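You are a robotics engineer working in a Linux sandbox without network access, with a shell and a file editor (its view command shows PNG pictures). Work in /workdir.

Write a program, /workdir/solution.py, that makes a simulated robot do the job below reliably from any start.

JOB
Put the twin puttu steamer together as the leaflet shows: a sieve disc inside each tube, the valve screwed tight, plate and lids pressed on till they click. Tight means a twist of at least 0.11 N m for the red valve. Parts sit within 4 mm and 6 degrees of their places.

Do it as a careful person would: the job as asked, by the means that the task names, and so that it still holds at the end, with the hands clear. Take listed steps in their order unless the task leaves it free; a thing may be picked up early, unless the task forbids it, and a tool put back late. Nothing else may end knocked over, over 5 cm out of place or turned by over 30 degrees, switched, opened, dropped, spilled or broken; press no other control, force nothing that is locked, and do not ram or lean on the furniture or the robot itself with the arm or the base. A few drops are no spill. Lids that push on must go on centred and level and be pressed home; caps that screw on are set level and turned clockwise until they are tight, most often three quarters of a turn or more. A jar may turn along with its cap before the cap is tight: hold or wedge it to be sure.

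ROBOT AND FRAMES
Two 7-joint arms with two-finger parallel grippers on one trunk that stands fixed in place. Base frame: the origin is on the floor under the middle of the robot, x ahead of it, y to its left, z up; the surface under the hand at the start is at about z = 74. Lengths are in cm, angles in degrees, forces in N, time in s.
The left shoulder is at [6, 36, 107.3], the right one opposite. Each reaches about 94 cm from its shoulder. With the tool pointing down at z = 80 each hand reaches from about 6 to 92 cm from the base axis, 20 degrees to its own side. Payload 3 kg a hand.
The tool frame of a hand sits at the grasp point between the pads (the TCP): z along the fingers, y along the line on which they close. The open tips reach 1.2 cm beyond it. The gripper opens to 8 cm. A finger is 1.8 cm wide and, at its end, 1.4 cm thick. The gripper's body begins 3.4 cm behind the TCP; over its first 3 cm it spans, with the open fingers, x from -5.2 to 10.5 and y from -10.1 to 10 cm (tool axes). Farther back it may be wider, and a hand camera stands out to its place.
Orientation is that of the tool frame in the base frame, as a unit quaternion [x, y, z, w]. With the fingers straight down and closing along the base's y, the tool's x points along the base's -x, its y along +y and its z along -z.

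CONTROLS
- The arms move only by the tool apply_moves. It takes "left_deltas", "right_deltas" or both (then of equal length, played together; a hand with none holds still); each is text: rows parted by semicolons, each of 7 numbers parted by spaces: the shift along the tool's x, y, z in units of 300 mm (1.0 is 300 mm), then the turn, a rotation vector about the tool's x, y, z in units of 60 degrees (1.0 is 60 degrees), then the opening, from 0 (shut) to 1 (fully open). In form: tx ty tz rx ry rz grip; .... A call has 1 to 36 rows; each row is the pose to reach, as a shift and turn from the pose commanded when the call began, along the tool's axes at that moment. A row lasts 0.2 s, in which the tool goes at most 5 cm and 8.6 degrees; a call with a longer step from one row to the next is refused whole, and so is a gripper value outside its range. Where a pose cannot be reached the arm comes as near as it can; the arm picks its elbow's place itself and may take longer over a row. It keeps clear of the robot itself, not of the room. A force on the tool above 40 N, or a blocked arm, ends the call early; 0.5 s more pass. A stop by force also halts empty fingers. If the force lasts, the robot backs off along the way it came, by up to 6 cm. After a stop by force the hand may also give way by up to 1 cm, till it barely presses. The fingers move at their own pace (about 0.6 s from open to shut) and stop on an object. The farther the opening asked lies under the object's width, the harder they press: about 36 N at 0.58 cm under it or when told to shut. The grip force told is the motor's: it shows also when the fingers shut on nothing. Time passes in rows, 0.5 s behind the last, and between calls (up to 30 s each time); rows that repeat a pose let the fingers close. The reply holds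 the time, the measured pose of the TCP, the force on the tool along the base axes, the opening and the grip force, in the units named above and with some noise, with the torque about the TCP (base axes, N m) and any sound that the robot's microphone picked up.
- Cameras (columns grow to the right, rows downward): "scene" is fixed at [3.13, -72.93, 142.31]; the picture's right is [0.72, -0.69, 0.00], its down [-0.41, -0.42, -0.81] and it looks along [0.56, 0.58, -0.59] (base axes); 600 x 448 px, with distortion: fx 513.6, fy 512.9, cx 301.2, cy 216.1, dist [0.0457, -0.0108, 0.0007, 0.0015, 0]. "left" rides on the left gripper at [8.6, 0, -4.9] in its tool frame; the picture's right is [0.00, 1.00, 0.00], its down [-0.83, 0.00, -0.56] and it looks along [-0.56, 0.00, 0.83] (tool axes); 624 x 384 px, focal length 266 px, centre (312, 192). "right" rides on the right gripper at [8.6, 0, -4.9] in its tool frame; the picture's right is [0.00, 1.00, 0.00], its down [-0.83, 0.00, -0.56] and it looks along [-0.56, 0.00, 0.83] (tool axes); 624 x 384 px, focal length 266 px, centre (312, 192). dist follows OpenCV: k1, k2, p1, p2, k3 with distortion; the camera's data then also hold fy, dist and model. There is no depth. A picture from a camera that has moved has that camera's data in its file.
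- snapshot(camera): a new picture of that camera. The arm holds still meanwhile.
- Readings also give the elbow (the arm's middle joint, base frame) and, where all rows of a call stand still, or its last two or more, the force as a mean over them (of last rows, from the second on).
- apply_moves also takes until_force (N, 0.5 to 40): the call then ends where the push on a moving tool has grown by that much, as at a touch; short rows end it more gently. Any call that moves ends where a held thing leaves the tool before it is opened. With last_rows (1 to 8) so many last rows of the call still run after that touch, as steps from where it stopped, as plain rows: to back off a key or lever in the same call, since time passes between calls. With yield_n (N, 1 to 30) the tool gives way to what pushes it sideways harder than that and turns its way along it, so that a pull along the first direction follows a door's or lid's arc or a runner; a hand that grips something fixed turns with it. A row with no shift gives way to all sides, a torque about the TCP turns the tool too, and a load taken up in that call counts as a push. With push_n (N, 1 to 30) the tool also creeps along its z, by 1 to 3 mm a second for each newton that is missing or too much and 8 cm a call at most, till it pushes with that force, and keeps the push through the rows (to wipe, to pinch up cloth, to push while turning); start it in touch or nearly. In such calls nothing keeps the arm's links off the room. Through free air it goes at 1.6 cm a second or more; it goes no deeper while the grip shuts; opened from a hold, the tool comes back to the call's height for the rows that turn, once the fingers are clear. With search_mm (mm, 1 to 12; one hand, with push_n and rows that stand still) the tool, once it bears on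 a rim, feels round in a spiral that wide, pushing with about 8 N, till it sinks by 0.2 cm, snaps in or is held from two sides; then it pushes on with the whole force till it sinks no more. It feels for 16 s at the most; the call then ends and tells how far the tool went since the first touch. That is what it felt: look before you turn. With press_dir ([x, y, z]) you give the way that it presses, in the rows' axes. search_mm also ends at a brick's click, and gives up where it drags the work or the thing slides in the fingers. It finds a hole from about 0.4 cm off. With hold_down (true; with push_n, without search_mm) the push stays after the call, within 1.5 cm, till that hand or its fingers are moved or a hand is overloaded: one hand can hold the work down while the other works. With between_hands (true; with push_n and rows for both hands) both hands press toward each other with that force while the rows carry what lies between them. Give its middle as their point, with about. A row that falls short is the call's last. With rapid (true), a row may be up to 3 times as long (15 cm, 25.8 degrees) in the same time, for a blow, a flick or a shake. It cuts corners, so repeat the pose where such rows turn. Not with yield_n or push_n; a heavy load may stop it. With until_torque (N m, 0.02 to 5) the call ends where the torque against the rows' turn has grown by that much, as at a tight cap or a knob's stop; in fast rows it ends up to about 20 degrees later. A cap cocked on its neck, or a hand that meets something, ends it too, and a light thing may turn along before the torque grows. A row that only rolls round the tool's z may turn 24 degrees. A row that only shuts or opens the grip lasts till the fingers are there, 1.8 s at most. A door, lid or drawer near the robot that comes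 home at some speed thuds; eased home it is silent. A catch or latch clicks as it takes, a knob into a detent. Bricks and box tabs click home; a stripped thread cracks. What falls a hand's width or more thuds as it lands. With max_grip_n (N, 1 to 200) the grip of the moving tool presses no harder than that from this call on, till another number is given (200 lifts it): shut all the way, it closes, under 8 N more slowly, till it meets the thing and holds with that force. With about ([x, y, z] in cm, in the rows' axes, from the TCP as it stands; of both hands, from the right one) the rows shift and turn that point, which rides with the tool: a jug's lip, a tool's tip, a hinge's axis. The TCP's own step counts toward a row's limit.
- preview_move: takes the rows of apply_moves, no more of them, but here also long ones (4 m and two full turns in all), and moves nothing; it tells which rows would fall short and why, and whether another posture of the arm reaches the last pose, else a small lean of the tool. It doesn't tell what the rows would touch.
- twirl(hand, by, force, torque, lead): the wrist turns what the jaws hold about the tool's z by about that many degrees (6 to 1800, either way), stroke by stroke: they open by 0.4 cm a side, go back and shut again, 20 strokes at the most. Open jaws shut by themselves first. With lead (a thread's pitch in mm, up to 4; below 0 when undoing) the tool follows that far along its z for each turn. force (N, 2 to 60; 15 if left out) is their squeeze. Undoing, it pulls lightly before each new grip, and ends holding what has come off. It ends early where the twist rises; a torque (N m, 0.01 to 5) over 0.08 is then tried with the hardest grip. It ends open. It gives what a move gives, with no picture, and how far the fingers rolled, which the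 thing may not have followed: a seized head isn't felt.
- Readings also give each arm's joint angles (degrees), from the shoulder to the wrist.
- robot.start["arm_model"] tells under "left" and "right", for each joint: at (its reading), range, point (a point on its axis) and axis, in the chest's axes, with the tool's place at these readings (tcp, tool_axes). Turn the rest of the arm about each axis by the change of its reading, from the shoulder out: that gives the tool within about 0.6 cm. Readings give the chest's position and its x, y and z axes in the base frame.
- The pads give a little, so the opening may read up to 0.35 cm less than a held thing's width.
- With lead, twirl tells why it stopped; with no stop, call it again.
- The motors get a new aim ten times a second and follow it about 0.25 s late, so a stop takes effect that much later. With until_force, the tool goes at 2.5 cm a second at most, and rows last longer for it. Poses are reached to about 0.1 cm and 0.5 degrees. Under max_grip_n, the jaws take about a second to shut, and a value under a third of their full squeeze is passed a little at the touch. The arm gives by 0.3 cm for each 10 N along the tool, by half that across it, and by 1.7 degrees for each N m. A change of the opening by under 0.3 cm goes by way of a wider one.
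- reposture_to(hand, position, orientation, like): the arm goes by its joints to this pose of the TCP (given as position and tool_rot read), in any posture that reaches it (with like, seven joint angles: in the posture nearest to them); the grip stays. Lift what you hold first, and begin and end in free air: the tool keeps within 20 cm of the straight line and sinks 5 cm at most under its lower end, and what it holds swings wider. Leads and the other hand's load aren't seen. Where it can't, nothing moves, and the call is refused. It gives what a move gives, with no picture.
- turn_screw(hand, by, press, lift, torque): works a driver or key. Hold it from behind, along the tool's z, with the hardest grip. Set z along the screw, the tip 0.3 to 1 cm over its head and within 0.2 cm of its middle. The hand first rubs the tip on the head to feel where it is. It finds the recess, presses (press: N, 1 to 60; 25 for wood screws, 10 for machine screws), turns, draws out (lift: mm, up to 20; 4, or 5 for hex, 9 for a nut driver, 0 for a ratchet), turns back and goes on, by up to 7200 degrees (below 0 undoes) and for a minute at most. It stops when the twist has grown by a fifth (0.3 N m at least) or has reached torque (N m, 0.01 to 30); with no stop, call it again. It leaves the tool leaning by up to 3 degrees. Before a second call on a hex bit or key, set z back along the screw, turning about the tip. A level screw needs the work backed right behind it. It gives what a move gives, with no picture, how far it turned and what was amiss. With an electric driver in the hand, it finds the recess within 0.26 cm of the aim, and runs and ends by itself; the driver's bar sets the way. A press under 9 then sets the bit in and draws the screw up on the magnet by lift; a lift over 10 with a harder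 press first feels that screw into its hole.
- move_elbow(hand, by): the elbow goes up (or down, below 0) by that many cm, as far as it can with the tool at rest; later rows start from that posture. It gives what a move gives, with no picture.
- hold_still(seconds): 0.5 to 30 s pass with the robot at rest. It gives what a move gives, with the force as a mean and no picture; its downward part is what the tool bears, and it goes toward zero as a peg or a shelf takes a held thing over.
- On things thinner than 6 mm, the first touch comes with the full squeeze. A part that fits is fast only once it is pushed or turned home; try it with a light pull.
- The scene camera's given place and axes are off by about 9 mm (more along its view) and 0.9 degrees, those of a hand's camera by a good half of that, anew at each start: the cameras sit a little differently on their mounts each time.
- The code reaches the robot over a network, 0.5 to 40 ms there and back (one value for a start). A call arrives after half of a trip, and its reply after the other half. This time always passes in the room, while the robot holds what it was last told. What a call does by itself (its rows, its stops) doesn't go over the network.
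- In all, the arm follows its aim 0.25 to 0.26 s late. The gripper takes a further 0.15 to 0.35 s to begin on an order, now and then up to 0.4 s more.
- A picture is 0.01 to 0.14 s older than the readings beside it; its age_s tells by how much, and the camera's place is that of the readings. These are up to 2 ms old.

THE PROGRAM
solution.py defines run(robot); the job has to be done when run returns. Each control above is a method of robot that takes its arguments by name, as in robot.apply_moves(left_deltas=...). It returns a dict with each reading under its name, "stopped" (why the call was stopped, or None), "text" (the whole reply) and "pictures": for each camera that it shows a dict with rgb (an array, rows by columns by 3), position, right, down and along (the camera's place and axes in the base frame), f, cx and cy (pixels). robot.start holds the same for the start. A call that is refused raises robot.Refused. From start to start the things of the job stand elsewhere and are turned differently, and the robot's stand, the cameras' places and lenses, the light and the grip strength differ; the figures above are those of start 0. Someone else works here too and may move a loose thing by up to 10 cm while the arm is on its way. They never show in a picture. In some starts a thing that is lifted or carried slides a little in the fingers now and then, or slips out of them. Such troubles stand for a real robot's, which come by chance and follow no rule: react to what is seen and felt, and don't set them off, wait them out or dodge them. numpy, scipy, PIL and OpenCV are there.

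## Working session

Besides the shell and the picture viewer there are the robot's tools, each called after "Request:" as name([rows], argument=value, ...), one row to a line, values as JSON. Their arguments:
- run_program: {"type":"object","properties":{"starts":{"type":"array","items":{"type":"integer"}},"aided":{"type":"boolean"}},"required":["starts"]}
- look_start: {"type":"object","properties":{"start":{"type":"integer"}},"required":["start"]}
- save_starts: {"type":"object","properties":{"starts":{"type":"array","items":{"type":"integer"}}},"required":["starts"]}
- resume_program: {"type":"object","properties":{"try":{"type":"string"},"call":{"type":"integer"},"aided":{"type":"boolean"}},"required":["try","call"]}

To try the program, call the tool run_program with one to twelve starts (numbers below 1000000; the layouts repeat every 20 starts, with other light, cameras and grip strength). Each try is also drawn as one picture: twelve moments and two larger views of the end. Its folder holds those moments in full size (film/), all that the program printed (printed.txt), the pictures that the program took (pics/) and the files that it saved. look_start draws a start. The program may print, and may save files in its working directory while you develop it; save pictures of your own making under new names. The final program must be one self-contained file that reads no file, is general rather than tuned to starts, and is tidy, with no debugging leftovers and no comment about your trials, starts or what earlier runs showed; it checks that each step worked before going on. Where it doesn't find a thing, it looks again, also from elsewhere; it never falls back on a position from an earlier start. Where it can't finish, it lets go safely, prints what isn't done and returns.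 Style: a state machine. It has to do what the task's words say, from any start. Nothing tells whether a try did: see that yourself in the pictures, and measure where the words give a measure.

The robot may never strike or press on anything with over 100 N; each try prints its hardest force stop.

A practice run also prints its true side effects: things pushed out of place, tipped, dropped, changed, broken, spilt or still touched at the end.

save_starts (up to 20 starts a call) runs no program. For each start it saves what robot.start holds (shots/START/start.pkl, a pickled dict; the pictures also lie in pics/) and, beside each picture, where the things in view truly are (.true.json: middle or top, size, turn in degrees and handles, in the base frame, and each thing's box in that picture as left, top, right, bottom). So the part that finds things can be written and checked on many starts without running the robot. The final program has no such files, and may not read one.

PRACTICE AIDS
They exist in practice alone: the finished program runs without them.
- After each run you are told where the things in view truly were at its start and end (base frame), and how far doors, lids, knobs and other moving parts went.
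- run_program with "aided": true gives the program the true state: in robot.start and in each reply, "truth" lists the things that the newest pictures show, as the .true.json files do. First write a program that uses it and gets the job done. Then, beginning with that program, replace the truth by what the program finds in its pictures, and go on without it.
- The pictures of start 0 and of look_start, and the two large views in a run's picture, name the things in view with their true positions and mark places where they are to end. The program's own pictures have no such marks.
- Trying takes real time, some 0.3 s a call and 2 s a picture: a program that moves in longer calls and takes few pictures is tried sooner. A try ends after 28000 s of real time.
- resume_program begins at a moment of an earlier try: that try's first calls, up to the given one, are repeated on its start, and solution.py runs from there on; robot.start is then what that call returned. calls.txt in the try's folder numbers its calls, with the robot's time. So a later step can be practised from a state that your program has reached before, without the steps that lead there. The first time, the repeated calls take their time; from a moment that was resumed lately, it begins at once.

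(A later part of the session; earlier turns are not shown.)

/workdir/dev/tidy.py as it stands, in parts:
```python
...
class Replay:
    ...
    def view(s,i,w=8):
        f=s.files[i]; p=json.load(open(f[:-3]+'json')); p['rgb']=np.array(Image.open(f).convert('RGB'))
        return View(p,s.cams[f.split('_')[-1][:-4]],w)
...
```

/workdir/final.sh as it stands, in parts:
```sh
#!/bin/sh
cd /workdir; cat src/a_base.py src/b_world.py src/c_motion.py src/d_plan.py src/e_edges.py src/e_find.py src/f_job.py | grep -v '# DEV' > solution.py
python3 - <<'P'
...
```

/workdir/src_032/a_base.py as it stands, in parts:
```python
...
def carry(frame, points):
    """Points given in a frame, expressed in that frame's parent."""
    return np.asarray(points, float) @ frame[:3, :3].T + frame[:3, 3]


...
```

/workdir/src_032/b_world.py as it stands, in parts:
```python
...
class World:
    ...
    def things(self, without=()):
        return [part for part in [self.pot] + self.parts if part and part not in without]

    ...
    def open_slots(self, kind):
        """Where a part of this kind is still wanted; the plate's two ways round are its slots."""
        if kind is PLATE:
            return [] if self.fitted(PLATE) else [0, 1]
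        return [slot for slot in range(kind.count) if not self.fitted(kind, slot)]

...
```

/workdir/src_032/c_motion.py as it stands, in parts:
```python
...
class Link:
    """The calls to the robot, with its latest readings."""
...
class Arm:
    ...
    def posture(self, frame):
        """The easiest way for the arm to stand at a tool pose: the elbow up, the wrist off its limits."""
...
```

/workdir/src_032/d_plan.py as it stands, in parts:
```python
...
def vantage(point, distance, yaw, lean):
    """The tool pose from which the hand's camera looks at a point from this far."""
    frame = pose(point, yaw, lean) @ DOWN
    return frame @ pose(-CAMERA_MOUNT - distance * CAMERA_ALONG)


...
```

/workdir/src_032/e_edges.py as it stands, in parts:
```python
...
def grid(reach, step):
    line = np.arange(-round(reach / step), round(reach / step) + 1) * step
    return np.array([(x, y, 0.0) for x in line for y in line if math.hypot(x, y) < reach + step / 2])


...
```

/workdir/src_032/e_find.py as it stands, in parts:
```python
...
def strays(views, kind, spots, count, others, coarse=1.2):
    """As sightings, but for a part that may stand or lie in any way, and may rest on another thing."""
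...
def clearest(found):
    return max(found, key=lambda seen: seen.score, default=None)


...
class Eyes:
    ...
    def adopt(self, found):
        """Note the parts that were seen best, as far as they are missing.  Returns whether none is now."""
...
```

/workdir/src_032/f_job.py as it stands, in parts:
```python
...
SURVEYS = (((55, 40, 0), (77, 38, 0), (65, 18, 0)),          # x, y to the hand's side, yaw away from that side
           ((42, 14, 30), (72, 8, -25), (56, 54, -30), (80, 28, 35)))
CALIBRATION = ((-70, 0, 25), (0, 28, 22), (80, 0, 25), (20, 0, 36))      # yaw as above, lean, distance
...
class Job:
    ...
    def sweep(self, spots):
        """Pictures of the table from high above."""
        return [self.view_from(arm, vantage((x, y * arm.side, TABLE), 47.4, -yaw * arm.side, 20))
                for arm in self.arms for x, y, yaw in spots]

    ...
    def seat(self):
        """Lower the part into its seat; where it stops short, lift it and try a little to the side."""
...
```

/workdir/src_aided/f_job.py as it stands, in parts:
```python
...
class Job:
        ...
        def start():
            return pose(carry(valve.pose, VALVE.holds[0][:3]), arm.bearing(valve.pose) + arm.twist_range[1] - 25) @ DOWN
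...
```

```bash
cd /workdir && python3 - <<'E'
import pickle,numpy as np,solution as S
st=pickle.load(open('shots/0/start.pkl','rb'))
class R: start=st
arm=S.Arm(S.Link(R),'left')
for x,y,yaw in ((76,28,35),(75,28,35),(74,30,35),(74,28,35),(73,28,35),(75,38,0),(76,38,0),(70,8,-25),(71,8,-25)):
    f=S.vantage((x,y,S.TABLE),47.4,-yaw,20); print((x,y,yaw),round(arm.posture(f).strain,2))
E
sed -n 36,170p src/d_plan.py | grep -v '# DEV'; grep -v '# DEV' src/e_edges.py
```

```text
(76, 28, 35) 1.99
(75, 28, 35) 1.44
(74, 30, 35) 0.92
(74, 28, 35) 1.04
(73, 28, 35) 0.6
(75, 38, 0) 1.3
(76, 38, 0) 1.76
(70, 8, -25) 1.5
(71, 8, -25) 1.95
    if hand < 1.0 or fingers < 0.4 or own.distance(points).min() < 0.4:
        return math.inf
    return cost + max(0, 3.5 - hand) + max(0, 1.5 - fingers)


def cheapest(arm, frames, grasp, opening, obstacles, own, above):
    """The least cost of holding a part in one of these poses, and that pose's number."""
    return min((pose_cost(arm, frame @ grasp, opening, obstacles, own, above), k) for k, frame in enumerate(frames))


def grasps(part):
    """Tool poses in the part's frame, each with what it costs."""
    if part.fall:
        rest = resting(part.kind, part.fall.lean)
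        for rank, (z, yaw) in enumerate(part.fall.holds):
            for flip, lean in itertools.product((0, 180), (0, *range(-35, 76, 10))):
                tool = pose(carry(rest, z * UP), yaw + flip, lean) @ DOWN
                lowest = carry(tool, finger_points(0))[:, 2].min()
                yield inverse(rest) @ raised(tool, max(0, TABLE + 0.2 - lowest)), abs(lean) / 30 + 2 * rank
        return
    for lift, (x, y, z, yaw), lean in itertools.product((0, 0.4)[:1 + part.perched], part.kind.holds, LEANS):
        angle = math.radians(lean)
        corner = TIP * (math.cos(angle) - 1) + 0.9 * abs(math.sin(angle))
        grasp = pose((x, y, z + corner + lift), yaw, lean) @ DOWN
        hides_seat = x * grasp[0, 0] < 0
        yield grasp, abs(lean) / 8 + abs(wrap(2 * yaw)) / 80 + 1.5 * hides_seat + 3 * lift


def beneath(world, kind, slot):
    """The fitted parts that the fingers come near by design when this part is seated."""
    shared = [part for part in world.steamer() if part.kind in (POT, GASKET, PLATE)]
    return shared + [part for part in world.steamer() if part.slot == slot and part.kind in (SIEVE, TUBE)
                     and kind is not VALVE]


def seat_target(kind, slot, cost=0.0):
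    return Target(slot, [pose(yaw=spin) for spin in (SPINS if kind.round else (0,))], cost)


def table_target(kind, spot, lean=0.0):
    return Target(None, [resting(kind, lean, spin, spot) for spin in SPINS[::2]])


def placing(world, arm, part, grasp, target, without=()):
    """The least cost of having a part at a target with this grasp, and the place for that."""
    if target.slot is None:
        base, near, opening = np.eye(4), [], (part.fall or part.kind).opening
    else:
        base, near, opening = world.seat(part.kind, target.slot), beneath(world, part.kind, target.slot), part.kind.release
    frames = [base @ place for place in target.places]
    own = Obstacles(near + ([] if part.fall else [Part(part.kind, frames[0])]))
    cost, k = cheapest(arm, frames, grasp, opening, world.obstacles([part, *near, *without]), own, 8.0)
    return cost + target.cost, target.places[k]


def plan_transfer(world, arms, part, targets, without=()):
    """The cheapest way to take a part to one of the targets."""
    best = None
    around, own = world.obstacles([part, *without]), Obstacles([] if part.fall else [part])
    spins = SPINS if part.kind.round and not 45 < tilt(part.pose) < 160 else (0,)
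    picks = [part.pose @ pose(yaw=spin) for spin in spins]
    for arm, (grasp, cost) in itertools.product(arms, grasps(part)):
        if best and cost >= best.cost:
            continue
        picking, k = cheapest(arm, picks, grasp, (part.fall or part.kind).opening, around, own, 14.0)
        for target in targets if picking < math.inf else ():
            more, place = placing(world, arm, part, grasp, target, without)
            if cost + picking + more < (best.cost if best else math.inf):
                best = Transfer(cost + picking + more, arm, part, picks[k], grasp, target.slot, place)
    return best


def vantage(point, distance, yaw, lean):
    """The tool pose from which the hand's camera looks at a point from this far."""
    frame = pose(point, yaw, lean) @ DOWN
    return frame @ pose(-CAMERA_MOUNT - distance * CAMERA_ALONG)


def wedges():
    """Tool poses in the pot's frame with the shut fingers beside a handle, where they stop it turning clockwise."""
    tips = np.array(list(itertools.product((-0.9, 0.9), (-1.4, 1.4), (-0.9, TIP))))
    for yaw, skew, lean in itertools.product((0, 180), range(-40, 41, 10), (-16, -22, -28, -35, -43, -52)):
        frame = pose((-HANDLE.middle, 0, HANDLE.height), skew, lean) @ DOWN
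        frame[1, 3] = HANDLE.half_width + 0.25 - carry(frame, tips)[:, 1].min()
        yield pose(yaw=yaw) @ frame, abs(skew) / 40


def plan_tightening(world, arms, plate, without=()):
    """Which hand turns the valve, and where the other one wedges a handle of the pot."""
    best = None
    around = world.obstacles([*world.steamer(), *without])
    steamer = Obstacles(world.steamer() + [Part(PLATE, plate)])
    valve = plate @ pose((*NIPPLE, VALVE.seat - PLATE.seat))
    for turner, holder in itertools.permutations(arms):
        turning = pose(carry(valve, VALVE.holds[0][:3]), turner.bearing(valve)) @ DOWN
        sweep = np.vstack([carry(turning @ pose(yaw=yaw), HAND) for yaw in range(0, 360, 20)])
        effort = strain(turner, turning, 10.0)
        if effort == math.inf or around.distance(sweep).min() < 1.0:
            continue
        turner_links = turner.posture(turning).links

        def off_sweep(points):
            side = np.hypot(*(points[:, :2] - valve[:2, 3]).T) - np.hypot(*HAND[:, :2].T).max()
            return np.maximum(side, sweep[:, 2].min() - points[:, 2]).min()
        for wedge, cost in wedges():
            frame = world.pot.pose @ wedge
            hand, (_, links, wrists) = carry(frame, HAND), holder.posture(frame)
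            room = min(off_sweep(hand), off_sweep(links) - LINK_RADIUS,
                       nearest(links, turner_links) - 2 * LINK_RADIUS, nearest(turner_links, hand) - LINK_RADIUS)
            if room > 1.5 and len(wrists):
                cost += max(0, 5 - room) + max(0, 2 + LINK_RADIUS - off_sweep(wrists))
                cost += effort + pose_cost(holder, frame, 0.0, around, steamer, 12.0)
                if cost < (best.cost if best else math.inf):
                    best = Tightening(cost, turner, holder, wedge)
    return best


def free_spots(world, part):
    """Points on the table with room for a part, the roomiest and nearest first."""
    grid = np.array([(x, y, TABLE) for x in np.arange(40, 73, 4.0) for y in np.arange(-44, 45, 4.0)])
    room = world.obstacles([part]).distance(grid) - max(part.kind.radius, part.kind.height / 2 if part.fall else 0)
    merit = np.minimum(room, 12) - 0.08 * np.linalg.norm(grid - part.middle, axis=1)
    spots = []
    for index in np.argsort(-merit):
        if room[index] > 3 and all(np.linalg.norm(grid[index] - spot) > 9 for spot in spots):
            spots.append(grid[index])
    return spots


# ------------------------------------------------------------------ edges in pictures

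# An edge's colour says how its inner side differs from its outer one, as weights for the
# differences of log brightness, log red/green and log green/blue.
COLOURS = {'grey': (0, -6.5, 0), 'pale': (1.5, -6.5, 0), 'dark': (-2.5, 0, 0), 'red': (0, 3.0, -1.5),
           'orange': (0, 3.0, 1.5), 'brass': (0, 0, 3.5), 'any': (0, 0, 0), 'line': (0, 0, 0)}

# A ring is the corner between a flat face (looking up, 1, or down, -1) and a round wall (an
# inner wall has a negative radius).  It shows with its face, with its wall, or as an outline.
Ring = namedtuple('Ring', 'radius z face shows colour at', defaults=((0.0, 0.0),))
Flanks = namedtuple('Flanks', 'radius low high colour at', defaults=((0.0, 0.0),))
Straight = namedtuple('Straight', 'start end inward colour')


def outline(radius, low, high, colour, at=(0.0, 0.0)):
    return [Ring(radius, high, 1, 'outline', colour, at), Ring(radius, low, -1, 'outline', colour, at),
            Flanks(radius, low, high, colour, at)]


def handle_edges(side):
    return [Straight((side * 12.15, -1.7, 6.44), (side * 12.15, 1.7, 6.44), (-side, 0, 0), 'grey')] + [
        Straight((side * 9.4, y, 6.4), (side * 11.6, y, 6.4), (0, -y, 0), 'grey') for y in (-2.37, 2.37)]


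EDGES = {
    POT: [Ring(8.21, 9.55, 1, 'face', 'grey'), Ring(-7.56, 9.39, 1, 'wall', 'any'),
          *handle_edges(1), *handle_edges(-1)],
    GASKET: [Ring(8.22, 1.44, 1, 'face', 'orange'), Ring(-7.02, 1.43, 1, 'outline', 'orange'),
             Ring(-6.96, 0.02, -1, 'outline', 'orange')],
    PLATE: [Ring(8.21, 1.47, 1, 'face', 'grey'), *outline(0.35, 1.55, 2.65, 'brass', NIPPLE),
            *(Ring(3.0, 3.61, 1, 'face', 'line', at) for at in SOCKETS),
            *(Flanks(0.42, 1.5, 2.4, 'brass', at) for at in SOCKETS)],
    VALVE: [Ring(1.2, 2.56, 1, 'outline', 'red'), Ring(1.2, 2.62, 1, 'wall', 'any'),
            Ring(1.27, 0.67, -1, 'outline', 'red'), Flanks(1.29, 0.7, 2.5, 'red'), Ring(0.8, 0.0, -1, 'outline', 'red')],
    SIEVE: [Ring(2.2, 0.31, 1, 'face', 'pale'), Ring(2.2, 0.0, -1, 'wall', 'any'),
            Ring(0.79, 3.46, 1, 'face', 'pale'), Flanks(0.8, 0.5, 3.4, 'any')],
    TUBE: [Ring(2.52, 13.51, 1, 'face', 'line'), Ring(2.61, 10.56, 1, 'wall', 'dark'),
           Ring(2.7, 6.13, -1, 'wall', 'dark'), Flanks(2.72, 6.2, 10.4, 'dark')],
    LID: [Ring(2.83, 1.08, 1, 'face', 'grey'), *outline(1.0, 1.86, 2.93, 'dark')],
    LEAFLET: [Straight((0, -20, 0), (0, 20, 0), (1, 0, 1.7), 'grey'),
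              *(Straight((0, y, 0), (9.2, y, 16), (0, -y, 0), 'grey') for y in (-21, 21))],
}

FALLEN_EDGES = {
    VALVE: outline(1.27, 0.67, 2.58, 'red') + outline(0.8, 0.0, 0.65, 'red')[1:],
    SIEVE: outline(2.2, 0.0, 0.33, 'any') + outline(0.8, 0.35, 3.48, 'pale'),
    TUBE: [Ring(2.55, 0.0, -1, 'outline', 'pale'), Flanks(2.55, 0.0, 6.1, 'pale'), *EDGES[TUBE][1:],
           Ring(2.55, 13.5, 1, 'outline', 'pale'), Flanks(2.55, 10.55, 13.5, 'pale')],
    LID: [Ring(2.98, 0.0, -1, 'face', 'pale'), Ring(2.83, 1.08, 1, 'outline', 'pale'), *EDGES[LID][1:]],
}

Samples = namedtuple('Samples', 'points normals weights line plain')


class Camera:
    """A hand's camera: where it is said to sit on the tool, and how far off that is."""

    def __init__(self, picture, tool):
        self.mount = inverse(tool) @ self.stated(picture)
        self.error = np.eye(4)

    @staticmethod
    def stated(picture):
        frame = pose(picture['position'])
        frame[:3, :3] = Rotation.from_matrix(np.column_stack([picture[k] for k in ('right', 'down', 'along')])).as_matrix()
        return frame


class View:
    """One picture of a hand's camera."""

    def __init__(self, picture, camera, opening):
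        self.camera, self.opening = camera, opening
        self.stated = camera.stated(picture)
        self.tool = self.stated @ inverse(camera.mount)
        self.focal, self.centre = picture['f'], np.array([picture['cx'], picture['cy']]) - 0.5
        self.size = np.array(picture['rgb'].shape[1::-1])
        self.rgb = picture['rgb']
        self.blurred = {}

    @property
    def pose(self):
        return self.stated @ self.camera.error

    def distance(self, part):
        return np.linalg.norm(self.pose[:3, 3] - carry(part.pose, part.kind.height * UP))

    def image(self, blur, stride=1):
        """Planes: the root of red, green and blue, then log brightness, log red/green and log green/blue."""
        if blur not in self.blurred:
            rgb = cv2.GaussianBlur(self.rgb.astype(np.float32), (0, 0), blur)[::stride, ::stride] + 6
            red, green, blue = np.log(rgb).transpose(2, 0, 1)
            self.blurred[blur] = np.sqrt(rgb), np.dstack([np.log(rgb.mean(axis=2)), red - green, green - blue])
        return self.blurred[blur]

    def pixels(self, points):
        local = carry(inverse(self.pose), points)
        return local[..., :2] / np.maximum(local[..., 2:], 0.1) * self.focal + self.centre

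    def inside(self, pixels, margin=3):
        return ((pixels > margin) & (pixels < self.size - 1 - margin)).all(axis=-1)

    def behind_fingers(self, points):
        frame = inverse(self.tool)
        start, eye = carry(frame, points)[..., None, :], carry(frame, self.pose[:3, 3])
        low, high = (np.array(corners) for corners in zip(*finger_boxes(self.opening)))
        ray = eye - start + 1e-9
        one, other = (low - 0.12 - start) / ray, (high + 0.12 - start) / ray
        enter, leave = np.minimum(one, other).max(axis=-1), np.maximum(one, other).min(axis=-1)
        return (np.maximum(enter, 0) < np.minimum(leave, 1)).any(axis=-1)

    def shows(self, points):
        return self.inside(self.pixels(points)) & ~self.behind_fingers(points)

    def hidden(self, points, part, margin):
        """Which points a part hides, taken to be larger by the margin."""
        frame = inverse(part.pose)
        local, eye = carry(frame, points), carry(frame, self.pose[:3, 3])
        ray = eye - local + 1e-9
        hidden = np.zeros(len(points), bool)
        for solid in part.kind.solids:
            ends = np.sort((np.array([[solid.low - margin], [solid.high + margin]]) - local[:, 2]) / ray[:, 2], axis=0)
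            first, last = np.clip(ends, 0, 1)
            flat = local[:, :2] - solid.at
            nearest = np.clip(-(flat * ray[:, :2]).sum(axis=1) / (ray[:, :2] ** 2).sum(axis=1), first, last)
            radii = [np.hypot(*(flat + share[:, None] * ray[:, :2]).T) for share in (nearest, first, last)]
            hidden |= (first < last) & (radii[0] < solid.radius + margin) & (np.maximum(*radii[1:]) > solid.bore - margin)
        return hidden

    def trace(self, edge, eye, spacing):
        """Points, tangents and inward directions along an edge, in its part's frame."""
        if isinstance(edge, Straight):
            start, end = np.array(edge.start, float), np.array(edge.end, float)
            points = np.linspace(start, end, 2 + int(np.linalg.norm(end - start) / spacing))
            return points, unit(end - start) + 0 * points, unit(np.array(edge.inward, float)) + 0 * points
        centre = np.array([*edge.at, 0.0])
        if isinstance(edge, Flanks):
            away = np.hypot(*(eye - centre)[:2])
            heights = np.linspace(edge.low, edge.high, 3 + int((edge.high - edge.low) / spacing))[1:-1]
            if away < edge.radius + 0.25 * abs(eye[2] - edge.high):
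                heights = heights[:0]
            turn = math.atan2(*(eye - centre)[1::-1]) + np.repeat([-1, 1], len(heights)) * math.acos(min(edge.radius / away, 1))
            out = np.column_stack([np.cos(turn), np.sin(turn), 0 * turn])
            return centre + edge.radius * out + np.outer(np.tile(heights, 2), UP), UP + 0 * out, -out
        turn = np.linspace(0, 2 * math.pi, int(np.clip(6.3 * abs(edge.radius) / spacing, 12, 120)), endpoint=False)
        out = np.column_stack([np.cos(turn), np.sin(turn), 0 * turn])
        points = centre + abs(edge.radius) * out + edge.z * UP
        wall, face = out * np.sign(edge.radius), edge.face * UP + 0 * out
        sees_wall, sees_face = (((eye - points) * normal).sum(axis=1) > 0 for normal in (wall, face))
        shown, inward = {'face': (sees_face, -wall), 'wall': (sees_wall, -face),
                         'outline': (sees_wall ^ sees_face, -wall - face)}[edge.shows]
        return points[shown], np.cross(UP, out)[shown], inward[shown]

    def samples(self, part, others=(), spacing=3.0):
        """The points on a part's edges that this picture should show, some pixels apart."""
        eye = carry(inverse(part.pose), self.pose[:3, 3])
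        edges = (FALLEN_EDGES if part.fall else EDGES)[part.kind]
        traces = [self.trace(edge, eye, spacing * np.linalg.norm(eye) / self.focal) for edge in edges]
        points, tangents, inward = (np.vstack(column) for column in zip(*traces))
        colours = np.array([edge.colour for edge, trace in zip(edges, traces) for _ in trace[0]])
        here, ahead, within = (self.pixels(carry(part.pose, points + 0.02 * step)) for step in (0, tangents, inward))
        normals = unit((ahead - here)[:, ::-1] * (1, -1))
        normals *= np.sign(((within - here) * normals).sum(axis=1, keepdims=True))
        points = carry(part.pose, points)
        keep = ~self.hidden(points, part, -0.08)
        for other in others:
            if other is not part and apart(other.pose, part.pose) < 22:
                keep &= ~self.hidden(points, other, 0.12)
        weights = np.array([COLOURS[colour] for colour in colours]).reshape(-1, 3)
        return Samples(points[keep], normals[keep], weights[keep], (colours == 'line')[keep],
                       ~weights.any(axis=1)[keep])

    def respond(self, pixels, samples, blur=0.6):
        """How much the picture looks like each sample's edge at these pixels (rows of them): 0 to 1."""
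        stride = max(1, round(blur * 0.8))
        roots, logs = self.image(blur, stride)

        def at(image, offset):
            place = (pixels + offset * samples.normals).astype(np.float32) / stride
            return cv2.remap(image, place, None, cv2.INTER_LINEAR, borderMode=cv2.BORDER_REPLICATE)
        reach = 0.5 + blur
        strength = np.linalg.norm(at(roots, reach) - at(roots, -reach), axis=-1)
        inner, outer = at(logs, 2 * reach), at(logs, -2 * reach)
        if samples.line.any():
            middle = at(roots, 0).mean(axis=-1)
            one, other = (middle - at(roots, side * 1.5 * reach).mean(axis=-1) for side in (1, -1))
            strength = np.where(samples.line, np.maximum(0, one + other + np.minimum(one, other)), strength)
        match = np.clip(((inner - outer) * samples.weights).sum(axis=-1), 0, 1)
        return strength ** 2 / (strength ** 2 + 1.0), np.where(samples.plain, 0.8, 0.25 + 0.75 * match), strength


def scores(views, parts, shifts, others=(), coarse=0.0):
    """How well the parts' edges show in the views, for each shift of the parts: 0 to 1."""
    total, count = np.zeros(len(shifts)), np.zeros(len(shifts))
    for view, part in itertools.product(views, parts):
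        least = 0.33 * coarse * view.focal / view.distance(part)
        blur = next((blur for blur in (0.6, 1.2, 2.2) if blur > least), 4.0)
        samples = view.samples(part, [*parts, *others], 2.5 + 2 * blur)
        points = samples.points + shifts[:, None]
        pixels = view.pixels(points)
        shown = view.inside(pixels) & ~view.behind_fingers(samples.points + shifts.mean(axis=0))
        if shown.any():
            clear, match, _ = view.respond(pixels, samples, blur)
            total += (clear * match * shown).sum(axis=1)
            count += shown.sum(axis=1)
    return total / (count + 6)


def grid(reach, step):
    line = np.arange(-round(reach / step), round(reach / step) + 1) * step
    return np.array([(x, y, 0.0) for x in line for y in line if math.hypot(x, y) < reach + step / 2])


def matches(view, part, others, window):
    """The part's edge points, each with how far off along its normal the picture has it, and a weight."""
    samples = view.samples(part, others)
    pixels = view.pixels(samples.points)
    shown = view.shows(samples.points)
    if not shown.any():
        return np.zeros((0, 3)), np.zeros((0, 2)), np.zeros(0), np.zeros(0)
    offsets = np.arange(-round(2 * window) - 1, round(2 * window) + 2) / 2
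    clear, match, strength = view.respond(pixels + offsets[:, None, None] * samples.normals, samples)
    peak = (strength[1:-1] >= strength[:-2]) & (strength[1:-1] > strength[2:])
    merit = peak * (clear * match * np.sqrt(strength) * np.exp(-0.5 * (offsets[:, None] / window) ** 2))[1:-1]
    best, column = merit.argmax(axis=0) + 1, np.arange(len(pixels))
    before, top, after = (strength[best + k, column] for k in (-1, 0, 1))
    offset = offsets[best] + 0.25 * np.clip((after - before) / np.maximum(2 * top - before - after, 1e-6), -1, 1)
    weight = (clear * match)[best, column] * peak.any(axis=0)
    return samples.points[shown], samples.normals[shown], offset[shown], weight[shown]


def nudge(step):
    """The small motion with these three shifts and three turns (radians)."""
    frame = pose(step[:3])
    frame[:3, :3] = Rotation.from_rotvec(step[3:]).as_matrix()
    return frame


Body = namedtuple('Body', 'parts axes freedom')
SLIDES, TURNS, ANYHOW = (3, 3, 0, 0, 0, 0), (3, 3, 0, 0, 0, 20), (3, 3, 0.5, 8, 8, 20)
IN_HAND = (0.04, 0.04, 0.5, 3, 6, 0)


def fit(views, bodies, others=(), cameras=(), windows=(4, 3, 2, 1.5, 1.0)):
    """Move bodies (and correct cameras) till their edges lie on those in the views.

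    A body is a group of parts that move as one.  Its freedom says how far it may be off along
    and about its axes.  Each window is how far, in pixels, an edge is looked for in one round.
    """
    spread = np.array([body.freedom for body in bodies] + [(0.5, 0.5, 0.5, 0.6, 0.6, 0.6)] * len(cameras), float)
    spread[:, 3:] = np.radians(spread[:, 3:])
    stiffness = 1 / np.maximum(spread.ravel(), 1e-7) ** 2
    moved = np.zeros(spread.shape)
    for k, camera in enumerate(cameras, len(bodies)):
        moved[k] = [*camera.error[:3, 3], *np.radians(turn_vector(camera.error))]
    everything = [part for body in bodies for part in body.parts] + list(others)
    for window in windows:
        rows, offsets, weights = [], [], []
        for view, (k, body) in itertools.product(views, enumerate(bodies)):
            for part in body.parts:
                zoom = np.clip(25 / view.distance(part), 1.0, 2.5)
                points, normals, offset, weight = matches(view, part, everything, window * zoom)
                local = carry(inverse(view.pose), points)
                pull = np.column_stack([normals, -(normals * local[:, :2]).sum(axis=1) / local[:, 2]]) * view.focal / local[:, 2:]
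                along = pull @ view.pose[:3, :3].T @ body.axes[:3, :3]
                row = np.zeros((len(points), *spread.shape))
                row[:, k] = np.hstack([along, np.cross(carry(inverse(body.axes), points), along)])
                if view.camera in cameras:
                    row[:, len(bodies) + cameras.index(view.camera)] = -np.hstack([pull, np.cross(local, pull)])
                rows.append(row.reshape(-1, spread.size) / zoom)
                offsets.append(offset / zoom)
                weights.append(weight)
        rows, offsets, weights = np.vstack(rows), np.hstack(offsets), np.hstack(weights)
        step = np.zeros(spread.size)
        for tolerance in (window, 0.6 * window, 0.4 * window, 0.35 * window):
            trust = weights / (1 + ((offsets - rows @ step) / tolerance) ** 2)
            step = np.linalg.solve(rows.T @ (rows * trust[:, None]) + np.diag(stiffness),
                                   rows.T @ (trust * offsets) - stiffness * moved.ravel())
        moved += step.reshape(spread.shape)
        for body, part_step in zip(bodies, step.reshape(spread.shape)):
            for part in body.parts:
                part.pose = body.axes @ nudge(part_step) @ inverse(body.axes) @ part.pose
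        for camera, camera_step in zip(cameras, step.reshape(spread.shape)[len(bodies):]):
            camera.error = camera.error @ nudge(camera_step)
```

```bash
cd /workdir && grep -v '# DEV' src/e_find.py; awk 'length>125 {print FILENAME": "FNR": "$0}' solution.py
```

```text
# ------------------------------------------------------------------ finding things

SEEN = 0.45      # the least score of a thing that is there
FAINT = 0.27     # the same for one that is expected, but is partly hidden or is seen against bright metal
LOST = 0.2       # a held thing that scores less is not in the fingers as it was taken

Sighting = namedtuple('Sighting', 'score part')


def area(x_range, y_range, step):
    return np.array([(x, y, TABLE) for x in np.arange(*x_range, step) for y in np.arange(*y_range, step)])


def score(views, parts, others=(), coarse=0.12):
    return scores(views, parts, np.zeros((1, 3)), others, coarse)[0]


def sighting(views, part, others):
    """A part with its score, which counts for less where no picture holds most of the part."""
    shown = [view.shows(view.samples(part).points) for view in views]
    share = max(some.sum() / max(len(some), 1) for some in shown)
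    return Sighting(score(views, [part], others) * min(share / 0.6, 1), part)


def scan(views, kind, frame, spots, others, coarse):
    """The score of a part whose pose is this frame, shifted to each of the spots."""
    found = np.zeros(len(spots))
    _, cells = np.unique(np.floor(spots / (12, 12, 1)) @ (1, 1e3, 1e6), return_inverse=True)
    for cell in range(cells.max() + 1):
        middle = spots[cells == cell].mean(axis=0)
        found[cells == cell] = scores(views, [Part(kind, shifted(frame, middle))], spots[cells == cell] - middle,
                                      others, coarse)
    return found


def peaks(spots, values, count, spacing):
    """The numbers of the best spots that lie some way apart."""
    values, chosen = values.copy(), []
    while len(chosen) < count and values.max() > 0:
        chosen.append(values.argmax())
        values[np.linalg.norm(spots - spots[chosen[-1]], axis=1) < spacing] = 0
    return chosen


def body(parts, freedom=None):
    """These parts as one body, free to move along and about the base's axes through the first of them."""
    first = parts[0]
    usual = ANYHOW if first.perched else SLIDES if first.kind.round and not first.fall else TURNS
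    return Body(parts, pose(first.middle), freedom or usual)


def move(parts, motion):
    for part in parts:
        part.pose = motion @ part.pose


def turn_to_match(views, parts, turns, others=()):
    """Turn the parts together about the first one's axis by the best of these angles."""
    axes = pose(parts[0].middle)
    motions = [axes @ pose(yaw=turn) @ inverse(axes) for turn in turns]
    move(parts, max(motions, key=lambda motion: score(
        views, [Part(part.kind, motion @ part.pose) for part in parts], others, 0.6)))


def slide_to_match(views, parts, reach, others=()):
    """Shift the parts together to where they show best.  Returns how well that is."""
    shifts = grid(reach, reach / 5)
    seen = scores(views, parts, shifts, others, reach / 2.5)
    move(parts, pose(shifts[seen.argmax()]))
    return seen.max()


def locate(views, parts, others, reach=0.7, freedom=None, least=SEEN):
    """Fit parts near where they are thought to be.  Returns whether they show; if not, they stay put."""
    before, top, motion = parts[0].pose, least - 0.12, None
    for slide in (False, True):
        if slide:
            slide_to_match(views, parts, reach, others)
        fit(views, [body(parts, freedom)], others)
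        seen = score(views, parts, others)
        if seen > top + 0.12:
            top, motion = seen, parts[0].pose @ inverse(before)
        move(parts, before @ inverse(parts[0].pose))
    if motion is not None:
        move(parts, motion)
    return motion is not None


def sightings(views, kind, frames, spots, count, others=(), coarse=1.2):
    """The likeliest places among the spots for a thing of this kind that rests in one of these ways."""
    values = np.array([scan(views, kind, frame, spots, others, coarse) for frame in frames])
    found = []
    for k in peaks(spots, values.max(axis=0), count, 2.5):
        ways = [Part(kind, shifted(frame, spots[k])) for frame in frames]
        ways.sort(key=lambda way: -slide_to_match(views, [way], 0.7, others))
        for part in ways[:4]:
            if kind in (POT, PLATE):
                fit(views, [body([part], SLIDES)], others, windows=(4, 3))
                turn_to_match(views, [part], np.arange(0, 180 if kind is POT else 360, 6), others)
            fit(views, [body([part])], others)
        found.append(clearest(sighting(views, part, others) for part in ways[:4]))
    return found


def strays(views, kind, spots, count, others, coarse=1.2):
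    """As sightings, but for a part that may stand or lie in any way, and may rest on another thing."""
    ways = [[np.eye(4)]] + [[resting(kind, fall.lean, yaw, (0, 0, 0)) for yaw in (SPINS if fall.lean < 180 else (0,))]
                            for fall in kind.falls]
    found = [seen for frames in ways for seen in sightings(views, kind, frames, spots, count, others, coarse)]
    for _, part in list(found):
        perched = Part(kind, part.pose)
        perched.perched = True
        fit(views, [body([perched])], others, windows=(12, 9, 7, 5, 4, 3, 2, 1.5, 1.0))
        found.append(Sighting(sighting(views, perched, others).score - 0.08, perched))
    return found


def clearest(found):
    return max(found, key=lambda seen: seen.score, default=None)


def best(found):
    """The part that was seen best, if it was seen at all."""
    top = clearest(found)
    return top.part if top and top.score >= SEEN else None


class Eyes:
    """Takes pictures with the hands' cameras and keeps the world in step with them."""
    WORK_AREA = (24, 96), (-66, 64)

    def __init__(self, link, world, arms):
        self.link, self.world = link, world
        self.cameras = {arm.name: Camera(link.readings['pictures'][arm.name], arm.pose) for arm in arms}

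    def look(self, arm):
        picture = self.link.call('snapshot', camera=arm.name)['pictures'][arm.name]
        return View(picture, self.cameras[arm.name], arm.width)

    def spot_pot(self, views):
        """Find the pot roughly, view by view, since the cameras may not agree yet."""
        spots, found = area(*self.WORK_AREA, 1.0), []
        for view in views:
            well_shown = view.inside(view.pixels(spots + POT.height * UP), 30)
            found += sightings([view], POT, [np.eye(4)], spots[well_shown], 2, coarse=2.0)
        self.world.pot = best(found)

    def calibrate(self, views, close_views):
        """Work out how the cameras sit on the hands from the pot seen from many sides."""
        pot, cameras = self.world.pot, list(self.cameras.values())
        for camera in cameras:
            camera.error = np.eye(4)
        fit(views + close_views, [body([pot], SLIDES)], cameras=cameras, windows=(20, 15, 11, 8, 6, 4, 3))
        turn_to_match(close_views, [pot], np.arange(0, 180, 4))
        fit(views + close_views, [body([pot])], cameras=cameras, windows=(3, 2, 1.5, 1.5))
        return all(score([view], [pot]) >= SEEN for view in close_views)

    def find_leaflet(self, views):
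        frames = [pose(yaw=yaw) for yaw in range(-12, 13, 4)]
        found = best(sightings(views, LEAFLET, frames, area((66, 98), (-28, 28), 1.0), 4, coarse=2.5))
        self.world.leaflet = found and Leaflet(found.pose)

    def find_steamer(self, views):
        """Fit the steamer, which may have been moved or have a wide part lying on it.  Returns whether it shows."""
        steamer, kind = self.world.steamer(), self.world.next_kind()
        cover = kind in (GASKET, PLATE) and best(strays(views, kind, self.steamer_spots(kind, 0.7), 1, ()))
        if self.fit_steamer(views, [cover] if cover else []) or cover:
            return True
        slide_to_match(views, steamer, 11.0)
        slide_to_match(views, steamer, 2.5)
        turn_to_match(views, steamer, np.arange(-45, 46, 3))
        return self.fit_steamer(views)

    def fit_steamer(self, views, others=(), least=SEEN):
        """Fit the steamer as a whole, then more finely by its plate.  Returns whether it shows."""
        steamer, plate = self.world.steamer(), self.world.fitted(PLATE)
        others = [*steamer, *others]
        seen = locate(views, steamer, others, least=least)
        if seen and plate:
            before = plate.pose
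            locate(views, [plate], others, freedom=(0.3, 0.3, 0.1, 0, 0, 2))
            move([part for part in steamer if part is not plate], plate.pose @ inverse(before))
        return seen

    def find_handles(self, views):
        """The pot may have turned under the plate."""
        fit(views, [body([self.world.pot], (0, 0, 0, 0, 0, 3))], self.world.steamer(), windows=(6, 4, 3, 2, 1.5))

    def table_spots(self, step):
        spots, leaflet = area(*self.WORK_AREA, step), self.world.leaflet
        spots = spots[Obstacles(self.world.steamer()).distance(spots) > -0.5]
        return spots[leaflet.distance(spots) > 1.2] if leaflet else spots

    def steamer_spots(self, kind, step):
        """Where a loose part may rest on the plate or at one of its seats."""
        world, spots = self.world, [np.zeros((0, 3))]
        if world.fitted(PLATE):
            spots.append(carry(world.fitted(PLATE).pose, grid(7.5, step) + (SIEVE.seat - PLATE.seat) * UP))
        if kind is world.next_kind():
            spots += [carry(world.seat(kind, slot), grid(max(1.5, kind.radius / 2), step)) for slot in world.open_slots(kind)]
        return np.vstack(spots)

    def unexplained(self, views, spots):
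        """Those spots on the table at which the pictures show neither its colour nor a known thing."""
        points, votes = spots + 1.2 * UP, np.zeros(len(spots))
        for view in views:
            shown = view.shows(points)
            rays = points - view.pose[:3, 3]
            for thing in self.world.things():
                shown &= ~view.hidden(points - 1.2 * rays / rays[:, 2:], thing, 0.4)
            if shown.any():
                columns, rows = view.pixels(points[shown]).round().astype(int).T
                redness = view.image(1.2)[1][rows, columns, 1]
                votes[shown] += np.where(np.abs(redness - np.median(redness)) > 0.12, 1, -2)
        return spots[votes > 0]

    def adopt(self, found):
        """Note the parts that were seen best, as far as they are missing.  Returns whether none is now."""
        world = self.world
        for seen, part in sorted(found, key=lambda seen: -seen.score):
            taken = any(np.linalg.norm(part.middle - other.middle) < 2.0 for other in world.parts if other.kind is part.kind
                        or other.slot is None)
            if seen >= SEEN and world.missing(part.kind) and not taken:
                slots = world.open_slots(part.kind) if part.kind is world.next_kind() else []
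                part.slot = next((slot for slot in slots if world.sits(part, slot)), None)
                part.perched = part.slot is None and (part.perched or part.middle[2] > TABLE + 8)
                world.parts.append(part)
        return not any(world.missing(kind) for kind in ORDER)

    def find_loose(self, views):
        """Search the table for all parts that are not fitted.  Returns whether none is missing."""
        world = self.world
        world.parts = world.steamer()[1:]
        spots = self.table_spots(0.7)
        return self.adopt([seen for kind in ORDER if world.missing(kind) for seen in sightings(
            views, kind, [np.eye(4)], spots, world.missing(kind) + 4, world.steamer())])

    def find_strays(self, views, kind):
        spots = np.vstack([self.unexplained(views, self.table_spots(0.7)), self.steamer_spots(kind, 0.7)])
        if len(spots):
            self.adopt(strays(views, kind, spots, 5, self.world.things()))

    def examine(self, views, part):
        """Make out from close by how a part stands or lies."""
        self.world.parts.remove(part)
        spots = np.vstack([self.table_spots(0.4), self.steamer_spots(part.kind, 0.4)])
        spots = spots[np.hypot(*(spots - part.middle)[:, :2].T) < 3.5]
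        self.adopt([clearest(strays(views, part.kind, spots, 2, self.world.things(), 0.7))])

    def find(self, view, part, least=SEEN):
        """Fit a loose part that a hand is reaching for."""
        if not locate([view], [part], self.world.things(), 1.0, least=least):
            raise Mishap(f'the {part.kind.name} is no longer where it was')

    def check_hold(self, view, arm):
        """Fit the held part, which may have slid in the fingers.  Returns whether it has, by much."""
        tool, hold, before = arm.pose, arm.hold, arm.held()
        top = score([view], [before])
        least = SEEN if top >= LOST else FAINT
        suspect = top < 0.48 or gap(arm.taken @ hold, arm.load.pose)[0] > 0.5
        axes, sinks = pose(tool[:3, 3], angles(tool)[0]), np.outer(np.arange(-0.6, 3, 0.12), -UP)
        for sunk, swing in itertools.product((False, True), (0, -8, 8, -16, 16)) if suspect else [(False, 0)]:
            part = Part(arm.load.kind, tool @ pose(lean=swing) @ hold)
            for _ in range(1 + sunk):
                if sunk:
                    part.pose = shifted(part.pose, sinks[scores([view], [part], sinks, coarse=0.2).argmax()])
                fit([view], [Body([part], axes, IN_HAND)], windows=(6, 4, 3, 2, 1.5, 1.0))
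            seen, doubt = score([view], [part]), 0.01 * gap(before.pose, part.pose)[1]
            if seen >= least and seen - doubt > top + 0.04:
                top, arm.hold = seen - doubt, inverse(tool) @ part.pose
        if score([view], [arm.held()]) < LOST or gap(arm.taken @ arm.hold, arm.load.pose)[1] > 15:
            raise Mishap(f'the {arm.load.kind.name} has swung in the fingers')
        distance, angle = gap(hold, arm.hold)
        return distance > 0.25 or angle > 2.0

    def track(self, view, arm):
        """Fit the steamer next to what the arm holds."""
        if not self.fit_steamer([view], [arm.held()] if arm.load else [], FAINT):
            raise Mishap('the steamer is no longer where it was')

    def refit(self, view, arm, part):
        """Fit one part of the steamer by itself."""
        others = self.world.steamer() + ([arm.held()] if arm.load else [])
        if not locate([view], [part], others, 0.5, least=FAINT):
            raise Mishap(f'the {part.kind.name} does not show in its place')

    def is_home(self, views, part):
        """Whether a part shows in its seat; if so, note just where it is."""
        trial, others = Part(part.kind, part.pose), self.world.things([part, *self.world.loose()])
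        seen = locate(views, [trial], others, 0.5, (1, 1, 0.5, 4, 4, 0 if part.kind.round else 10), FAINT)
        return seen and self.world.sits(trial, part.slot) and locate(views, [part], others, 0.5, least=FAINT)


solution.py: 886:             turn = math.atan2(*(eye - centre)[1::-1]) + np.repeat([-1, 1], len(heights)) * math.acos(min(edge.radius / away, 1))
solution.py: 1008:                 pull = np.column_stack([normals, -(normals * local[:, :2]).sum(axis=1) / local[:, 2]]) * view.focal / local[:, 2:]
solution.py: 1230:             spots += [carry(world.seat(kind, slot), grid(max(1.5, kind.radius / 2), step)) for slot in world.open_slots(kind)]
```

```bash
cd /workdir && cat dev/ed.py && python3 - <<'E'
import sys; sys.path.insert(0,'dev')
def sub(p,a,b):
    s=open(p).read(); assert s.count(a)==1,(p,a,s.count(a)); open(p,'w').write(s.replace(a,b))
sub('src/f_job.py','(80, 28, 35)','(74, 30, 35)')
sub('src/e_edges.py',"""            turn = math.atan2(*(eye - centre)[1::-1]) + np.repeat([-1, 1], len(heights)) * math.acos(min(edge.radius / away, 1))
""","""            aside = math.acos(min(edge.radius / away, 1))
            turn = math.atan2(*(eye - centre)[1::-1]) + np.repeat([-aside, aside], len(heights))
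""")
sub('src/e_edges.py',"""                pull = np.column_stack([normals, -(normals * local[:, :2]).sum(axis=1) / local[:, 2]]) * view.focal / local[:, 2:]
""","""                pull = np.column_stack([normals, -(normals * local[:, :2]).sum(axis=1) / local[:, 2]])
                pull *= view.focal / local[:, 2:]
""")
sub('src/e_find.py',"""            spots += [carry(world.seat(kind, slot), grid(max(1.5, kind.radius / 2), step)) for slot in world.open_slots(kind)]
""","""            near = grid(max(1.5, kind.radius / 2), step)
            spots += [carry(world.seat(kind, slot), near) for slot in world.open_slots(kind)]
""")
sub('src/e_find.py',"""    _, cells = np.unique(np.floor(spots / (12, 12, 1)) @ (1, 1e3, 1e6), return_inverse=True)
    for cell in range(cells.max() + 1):
""","""    cells = np.floor(spots / (12, 12, 1)) @ (1, 1e3, 1e6)
    for cell in np.unique(cells):
""")
sub('src/e_find.py',"values.max() > 0:","values.max(initial=0) > 0:")
sub('src/e_find.py',"""        if len(spots):
            self.adopt(strays(views, kind, spots, 5, self.world.things()))
""","""        self.adopt(strays(views, kind, spots, 5, self.world.things()))
""")
E
grep -n "def examine" -A12 src/e_find.py; grep -n "def inspect" -A12 src/f_job.py; cat src/z_dev.py; cat dev/x_askew.py
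```

```text
def sub(f,*pairs):
    s=open(f).read()
    for a,b in pairs:
        assert a in s,(f,a)
        s=s.replace(a,b)
    open(f,'w').write(s)
def between(f,a,b,new):
    s=open(f).read(); i=s.index(a); j=s.index(b,i) if b else len(s); open(f,'w').write(s[:i]+new+s[j:])
246:    def examine(self, views, part):
247-        """Make out from close by how a part stands or lies."""
248-        self.world.parts.remove(part)
249-        spots = np.vstack([self.table_spots(0.4), self.steamer_spots(part.kind, 0.4)])
250-        spots = spots[np.hypot(*(spots - part.middle)[:, :2].T) < 3.5]
251-        self.adopt([clearest(strays(views, part.kind, spots, 2, self.world.things(), 0.7))])
252-
253-    def find(self, view, part, least=SEEN):
254-        """Fit a loose part that a hand is reaching for."""
255-        if not locate([view], [part], self.world.things(), 1.0, least=least):
256-            raise Mishap(f'the {part.kind.name} is no longer where it was')
257-
258-    def check_hold(self, view, arm):
435:    def inspect(self):
436-        middle = carry(self.world.pot.pose, 16 * UP)
437-        views = [view for arm in self.arms for view in self.circle(arm, middle, ((0, 0, 30),))]
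438-        if self.eyes.find_steamer(views):
439-            self.eyes.find_handles(views)
440-        self.faults = [f'the {part.kind.name} does not show in its place' for part in self.world.parts
441-                       if part.kind not in (GASKET, SIEVE) and not self.eyes.is_home(views, part)]
442-        return None
443-
444-    def put_back(self, arm):
445-        """Set the held part down on the table, the way up that it was; failing that, where it was taken."""
446-        part, grasp = arm.load, inverse(arm.hold)
447-        lean = part.fall.lean if part.fall else 0


# ---- development wrapper
import pickle as _pickle, sys as _sys, time as _time, traceback as _tb, builtins as _b
_run = run; WALL = 3600
def run(robot):
    LOG = []; out = open('out.txt', 'w'); t0 = _time.time(); jobs = []
    def pr(*a, **k):
        _b.print('[%d %.0fs]' % (len(LOG), max([e['r'].get('time', 0) for e in LOG[-4:]] + [0])), *a, file=out, flush=True)
    globals()['print'] = pr
    class Proxy:
        start = robot.start; Refused = robot.Refused
        def __getattr__(s, name):
            def f(**kw):
                fr = _sys._getframe(1); chain = []; job = None
                while fr:
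                    if isinstance(fr.f_locals.get('self'), Job): job = fr.f_locals['self']; chain.append(fr.f_code.co_name)
                    fr = fr.f_back
                if _time.time() - t0 > WALL or len(LOG) > 1100: pr('WATCHDOG'); raise SystemExit
                r = getattr(robot, name)(**kw)
                e = dict(name=name, kw=kw, state=chain[-2] if len(chain) > 1 else '', wall=_time.time() - t0,
                         r={k: v for k, v in r.items() if k not in ('pictures',) and (k != 'text' or name == 'preview_move' or r.get('stopped'))})
                if name == 'snapshot':
                    e['cam'] = {k: v for k, v in r['pictures'][kw['camera']].items() if k != 'rgb'}
                    if job:
                        w = job.world
                        e['world'] = [(p.kind.name, p.pose.copy(), p.slot) for p in [w.pot] + w.parts if p]
                        e['leaflet'] = w.leaflet and w.leaflet.pose
                        e['arms'] = {a.name: (a.load and a.load.kind.name, None if a.hold is None else a.hold.copy()) for a in job.arms}
                        pl = job.plan
                        e['plan'] = pl and (pl.part.kind.name, pl.slot, pl.part.pose.copy())
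                        e['mounts'] = {k: v.error.copy() for k, v in job.eyes.cameras.items()}
                LOG.append(e)
                if r.get('heard'): pr('heard', r['heard'])
                if r.get('stopped') and not any(k.startswith('until') for k in kw): pr('stopped', r['stopped'][:150])
                if name == 'snapshot' and job and r.get('truth'):
                    for a in job.arms:
                        if a.load:
                            c = carry(a.pose @ a.hold, (0, 0, a.load.kind.height / 2))
                            t = min(r['truth'], key=lambda t: np.linalg.norm(t['centre'] - c)); pr('      true held', t['name'], np.round(a.pose[:3, :3].T @ (t['centre'] - c), 2), t['tilt'])
                if len(LOG) % 25 == 0: _pickle.dump(LOG, open('log.pkl', 'wb'))
                return r
            return f
    try: _run(Proxy())
    except SystemExit: pass
    except Exception: pr(_tb.format_exc())
    import resource; pr('END wall %.0f cpu %.0f rss %.0f' % (_time.time() - t0, _time.process_time(), resource.getrusage(0).ru_maxrss / 1e3))
    _pickle.dump(LOG, open('log.pkl', 'wb'))
_Job = Job
class Job(_Job):
    """dev: set the gasket and the plate down askew the first time"""
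    done = None
    def seat(self):
        arm, kind = self.plan.arm, self.plan.part.kind
        if self.done is None:
            self.done = set(); self.rng = np.random.default_rng(int(abs(self.link.robot.start['pictures']['scene']['position'][0] * 1000)))
        if kind in self.done: return _Job.seat(self)
        self.done.add(kind)
        r = self.rng.choice([.3, .35, .5, 1.2] if kind is GASKET else [0, .4, .8, 1.5]); a = self.rng.uniform(0, 6.28); off = (r * math.cos(a), r * math.sin(a), 0)
        print('ASKEW', kind.name, np.round(off, 2))
        arm.glide(shifted(self.over_target(kind.entry + 1), off)); arm.lower(shifted(self.over_target(0.9), off), 3, 0.1)
        return self.release
    def choose(self):
        if self.world.fitted(PLATE) and self.clicks_owed() <= 0: return None
        return _Job.choose(self)
```

```bash
cd /workdir && python3 - <<'E'
def sub(p,a,b):
    s=open(p).read(); assert s.count(a)==1,(p,a,s.count(a)); open(p,'w').write(s.replace(a,b))
sub('src/e_find.py',"""        self.adopt([clearest(strays(views, part.kind, spots, 2, self.world.things(), 0.7))])
""","""        found = strays(views, part.kind, spots, 2, self.world.things(), 0.7)
        self.adopt([clearest(found)] if found else [])
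""")
sub('src/f_job.py',"""((0, 0, 30),))]
        if self.eyes""","""((0, 0, 30),))]
        views = views or self.sweep(SURVEYS[0])
        if self.eyes""")
E
cat > dev/x_unscrew.py <<'E'
_Job = Job
LEAST_TURN = 5000
class Job(_Job):
    """dev: take the valve off again once"""
    def unscrew(self):
        globals()['LEAST_TURN'] = 600
        r = _Job.unscrew(self)
        print('UNSCREW', self.link.readings['text'][-400:], self.tightening.turner.load, self.tightening.turner.width, self.tightening.turner.opening)
        return r
    def choose(self):
        if self.tight: return None
        return _Job.choose(self)
E
dev/exp.sh dev/x_unscrew.py
```

```text
(no output)
```

Request:
run_program(starts=[220,221,222], aided=true)

```text
start 220: the program ran to its end; ended at 484 s after 186 calls; force stops 0; side effects: none; picture: runs/034_start220/film.png
truly, at the start (base frame, cm): puttu pot middle [57.9, -3.6, 78.7], turned 176.0 degrees; orange gasket middle [69.8, -27.9, 74.8], turned -90.0 degrees; sieve disc middle [71.7, 38.9, 75.8], turned -94.0 degrees; puttu tube middle [50.4, -22.9, 80.7], turned -106.0 degrees; sieve disc middle [57.6, 38.2, 75.8], turned 147.0 degrees; puttu tube middle [67.6, -48.1, 80.7], turned -107.0 degrees; socket plate middle [61.4, 20.7, 75.8], turned -63.0 degrees; red valve middle [39.7, 10.1, 75.3], turned 168.0 degrees; tube lid middle [49.6, -35.8, 75.5], turned 179.0 degrees; tube lid middle [52.7, -51.5, 75.5], turned 128.0 degrees; leaflet middle [87.0, -6.3, 87.3], turned -90.0 degrees
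truly, at the end (base frame, cm): puttu pot middle [56.6, -4.1, 78.7], turned -176.0 degrees; orange gasket middle [56.7, -4.1, 83.0], turned -83.0 degrees; sieve disc middle [71.7, 38.9, 75.8], turned -94.0 degrees; puttu tube middle [50.4, -22.9, 80.7], turned -106.0 degrees; sieve disc middle [57.6, 38.2, 75.8], turned 147.0 degrees; puttu tube middle [67.6, -48.1, 80.7], turned -107.0 degrees; socket plate middle [56.6, -4.1, 84.4], turned 4.0 degrees; red valve middle [57.0, -9.9, 85.5], turned 131.0 degrees; tube lid middle [49.6, -35.8, 75.5], turned 179.0 degrees; tube lid middle [52.7, -51.5, 75.5], turned 128.0 degrees

start 221: the program ran to its end; ended at 461 s after 179 calls; force stops 0; side effects: none; picture: runs/034_start221/film.png
truly, at the start (base frame, cm): puttu pot middle [65.8, -4.5, 78.7], turned -175.0 degrees; orange gasket middle [58.3, -33.8, 74.7], turned 0.0 degrees; sieve disc middle [30.0, 14.0, 75.8], turned 142.0 degrees; puttu tube middle [55.2, -48.2, 80.7], turned 12.0 degrees; sieve disc middle [55.7, 24.5, 75.8], turned -150.0 degrees; puttu tube middle [43.1, -56.3, 80.7], turned 91.0 degrees; socket plate middle [38.6, -4.6, 75.8], turned 90.0 degrees; red valve middle [69.6, 8.9, 75.3], turned 6.0 degrees; tube lid middle [34.3, -26.4, 75.5], turned -142.0 degrees; tube lid middle [63.5, -54.4, 75.5], turned 79.0 degrees
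truly, at the end (base frame, cm): puttu pot middle [63.2, -5.5, 78.7], turned -147.0 degrees; orange gasket middle [63.2, -5.4, 83.0], turned 50.0 degrees; sieve disc middle [30.0, 14.0, 75.8], turned 142.0 degrees; puttu tube middle [55.2, -48.2, 80.7], turned 12.0 degrees; sieve disc middle [55.7, 24.5, 75.8], turned -150.0 degrees; puttu tube middle [43.1, -56.3, 80.7], turned 91.0 degrees; socket plate middle [63.2, -5.5, 84.4], turned 33.0 degrees; red valve middle [66.4, -10.3, 85.5], turned 65.0 degrees; tube lid middle [34.3, -26.4, 75.5], turned -142.0 degrees; tube lid middle [63.5, -54.4, 75.5], turned 79.0 degrees

start 222: the program ran to its end; ended at 835 s after 368 calls; force stops 0; side effects: none; picture: runs/034_start222/film.png
truly, at the start (base frame, cm): puttu pot middle [43.1, -10.2, 78.7], turned 36.0 degrees; orange gasket middle [73.8, -25.2, 74.8], turned -90.0 degrees; sieve disc middle [76.5, -11.2, 75.8], turned 127.0 degrees; puttu tube middle [63.5, 3.7, 80.7], turned -98.0 degrees; sieve disc middle [62.1, 38.0, 75.8], turned -80.0 degrees; puttu tube middle [68.1, -46.0, 80.7], turned 38.0 degrees; socket plate middle [64.6, 20.4, 75.8], turned 88.0 degrees; red valve middle [82.2, 31.7, 75.3], turned 55.0 degrees; tube lid middle [42.4, -38.9, 75.5], turned -56.0 degrees; tube lid middle [53.2, -32.6, 75.5], turned -6.0 degrees
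truly, at the end (base frame, cm): puttu pot middle [41.4, -12.1, 78.7], turned 61.0 degrees; orange gasket middle [41.4, -12.1, 83.0], turned -28.0 degrees; sieve disc middle [76.5, -11.2, 75.8], turned 127.0 degrees; puttu tube middle [63.5, 3.7, 80.7], turned -98.0 degrees; sieve disc middle [62.1, 38.0, 75.8], turned -80.0 degrees; puttu tube middle [68.1, -46.0, 80.7], turned 38.0 degrees; socket plate middle [41.4, -12.1, 84.4], turned 60.0 degrees; red valve middle [46.4, -15.0, 85.7], turned 141.0 degrees; tube lid middle [42.4, -38.9, 75.5], turned -56.0 degrees; tube lid middle [53.2, -32.6, 75.5], turned -6.0 degrees
```

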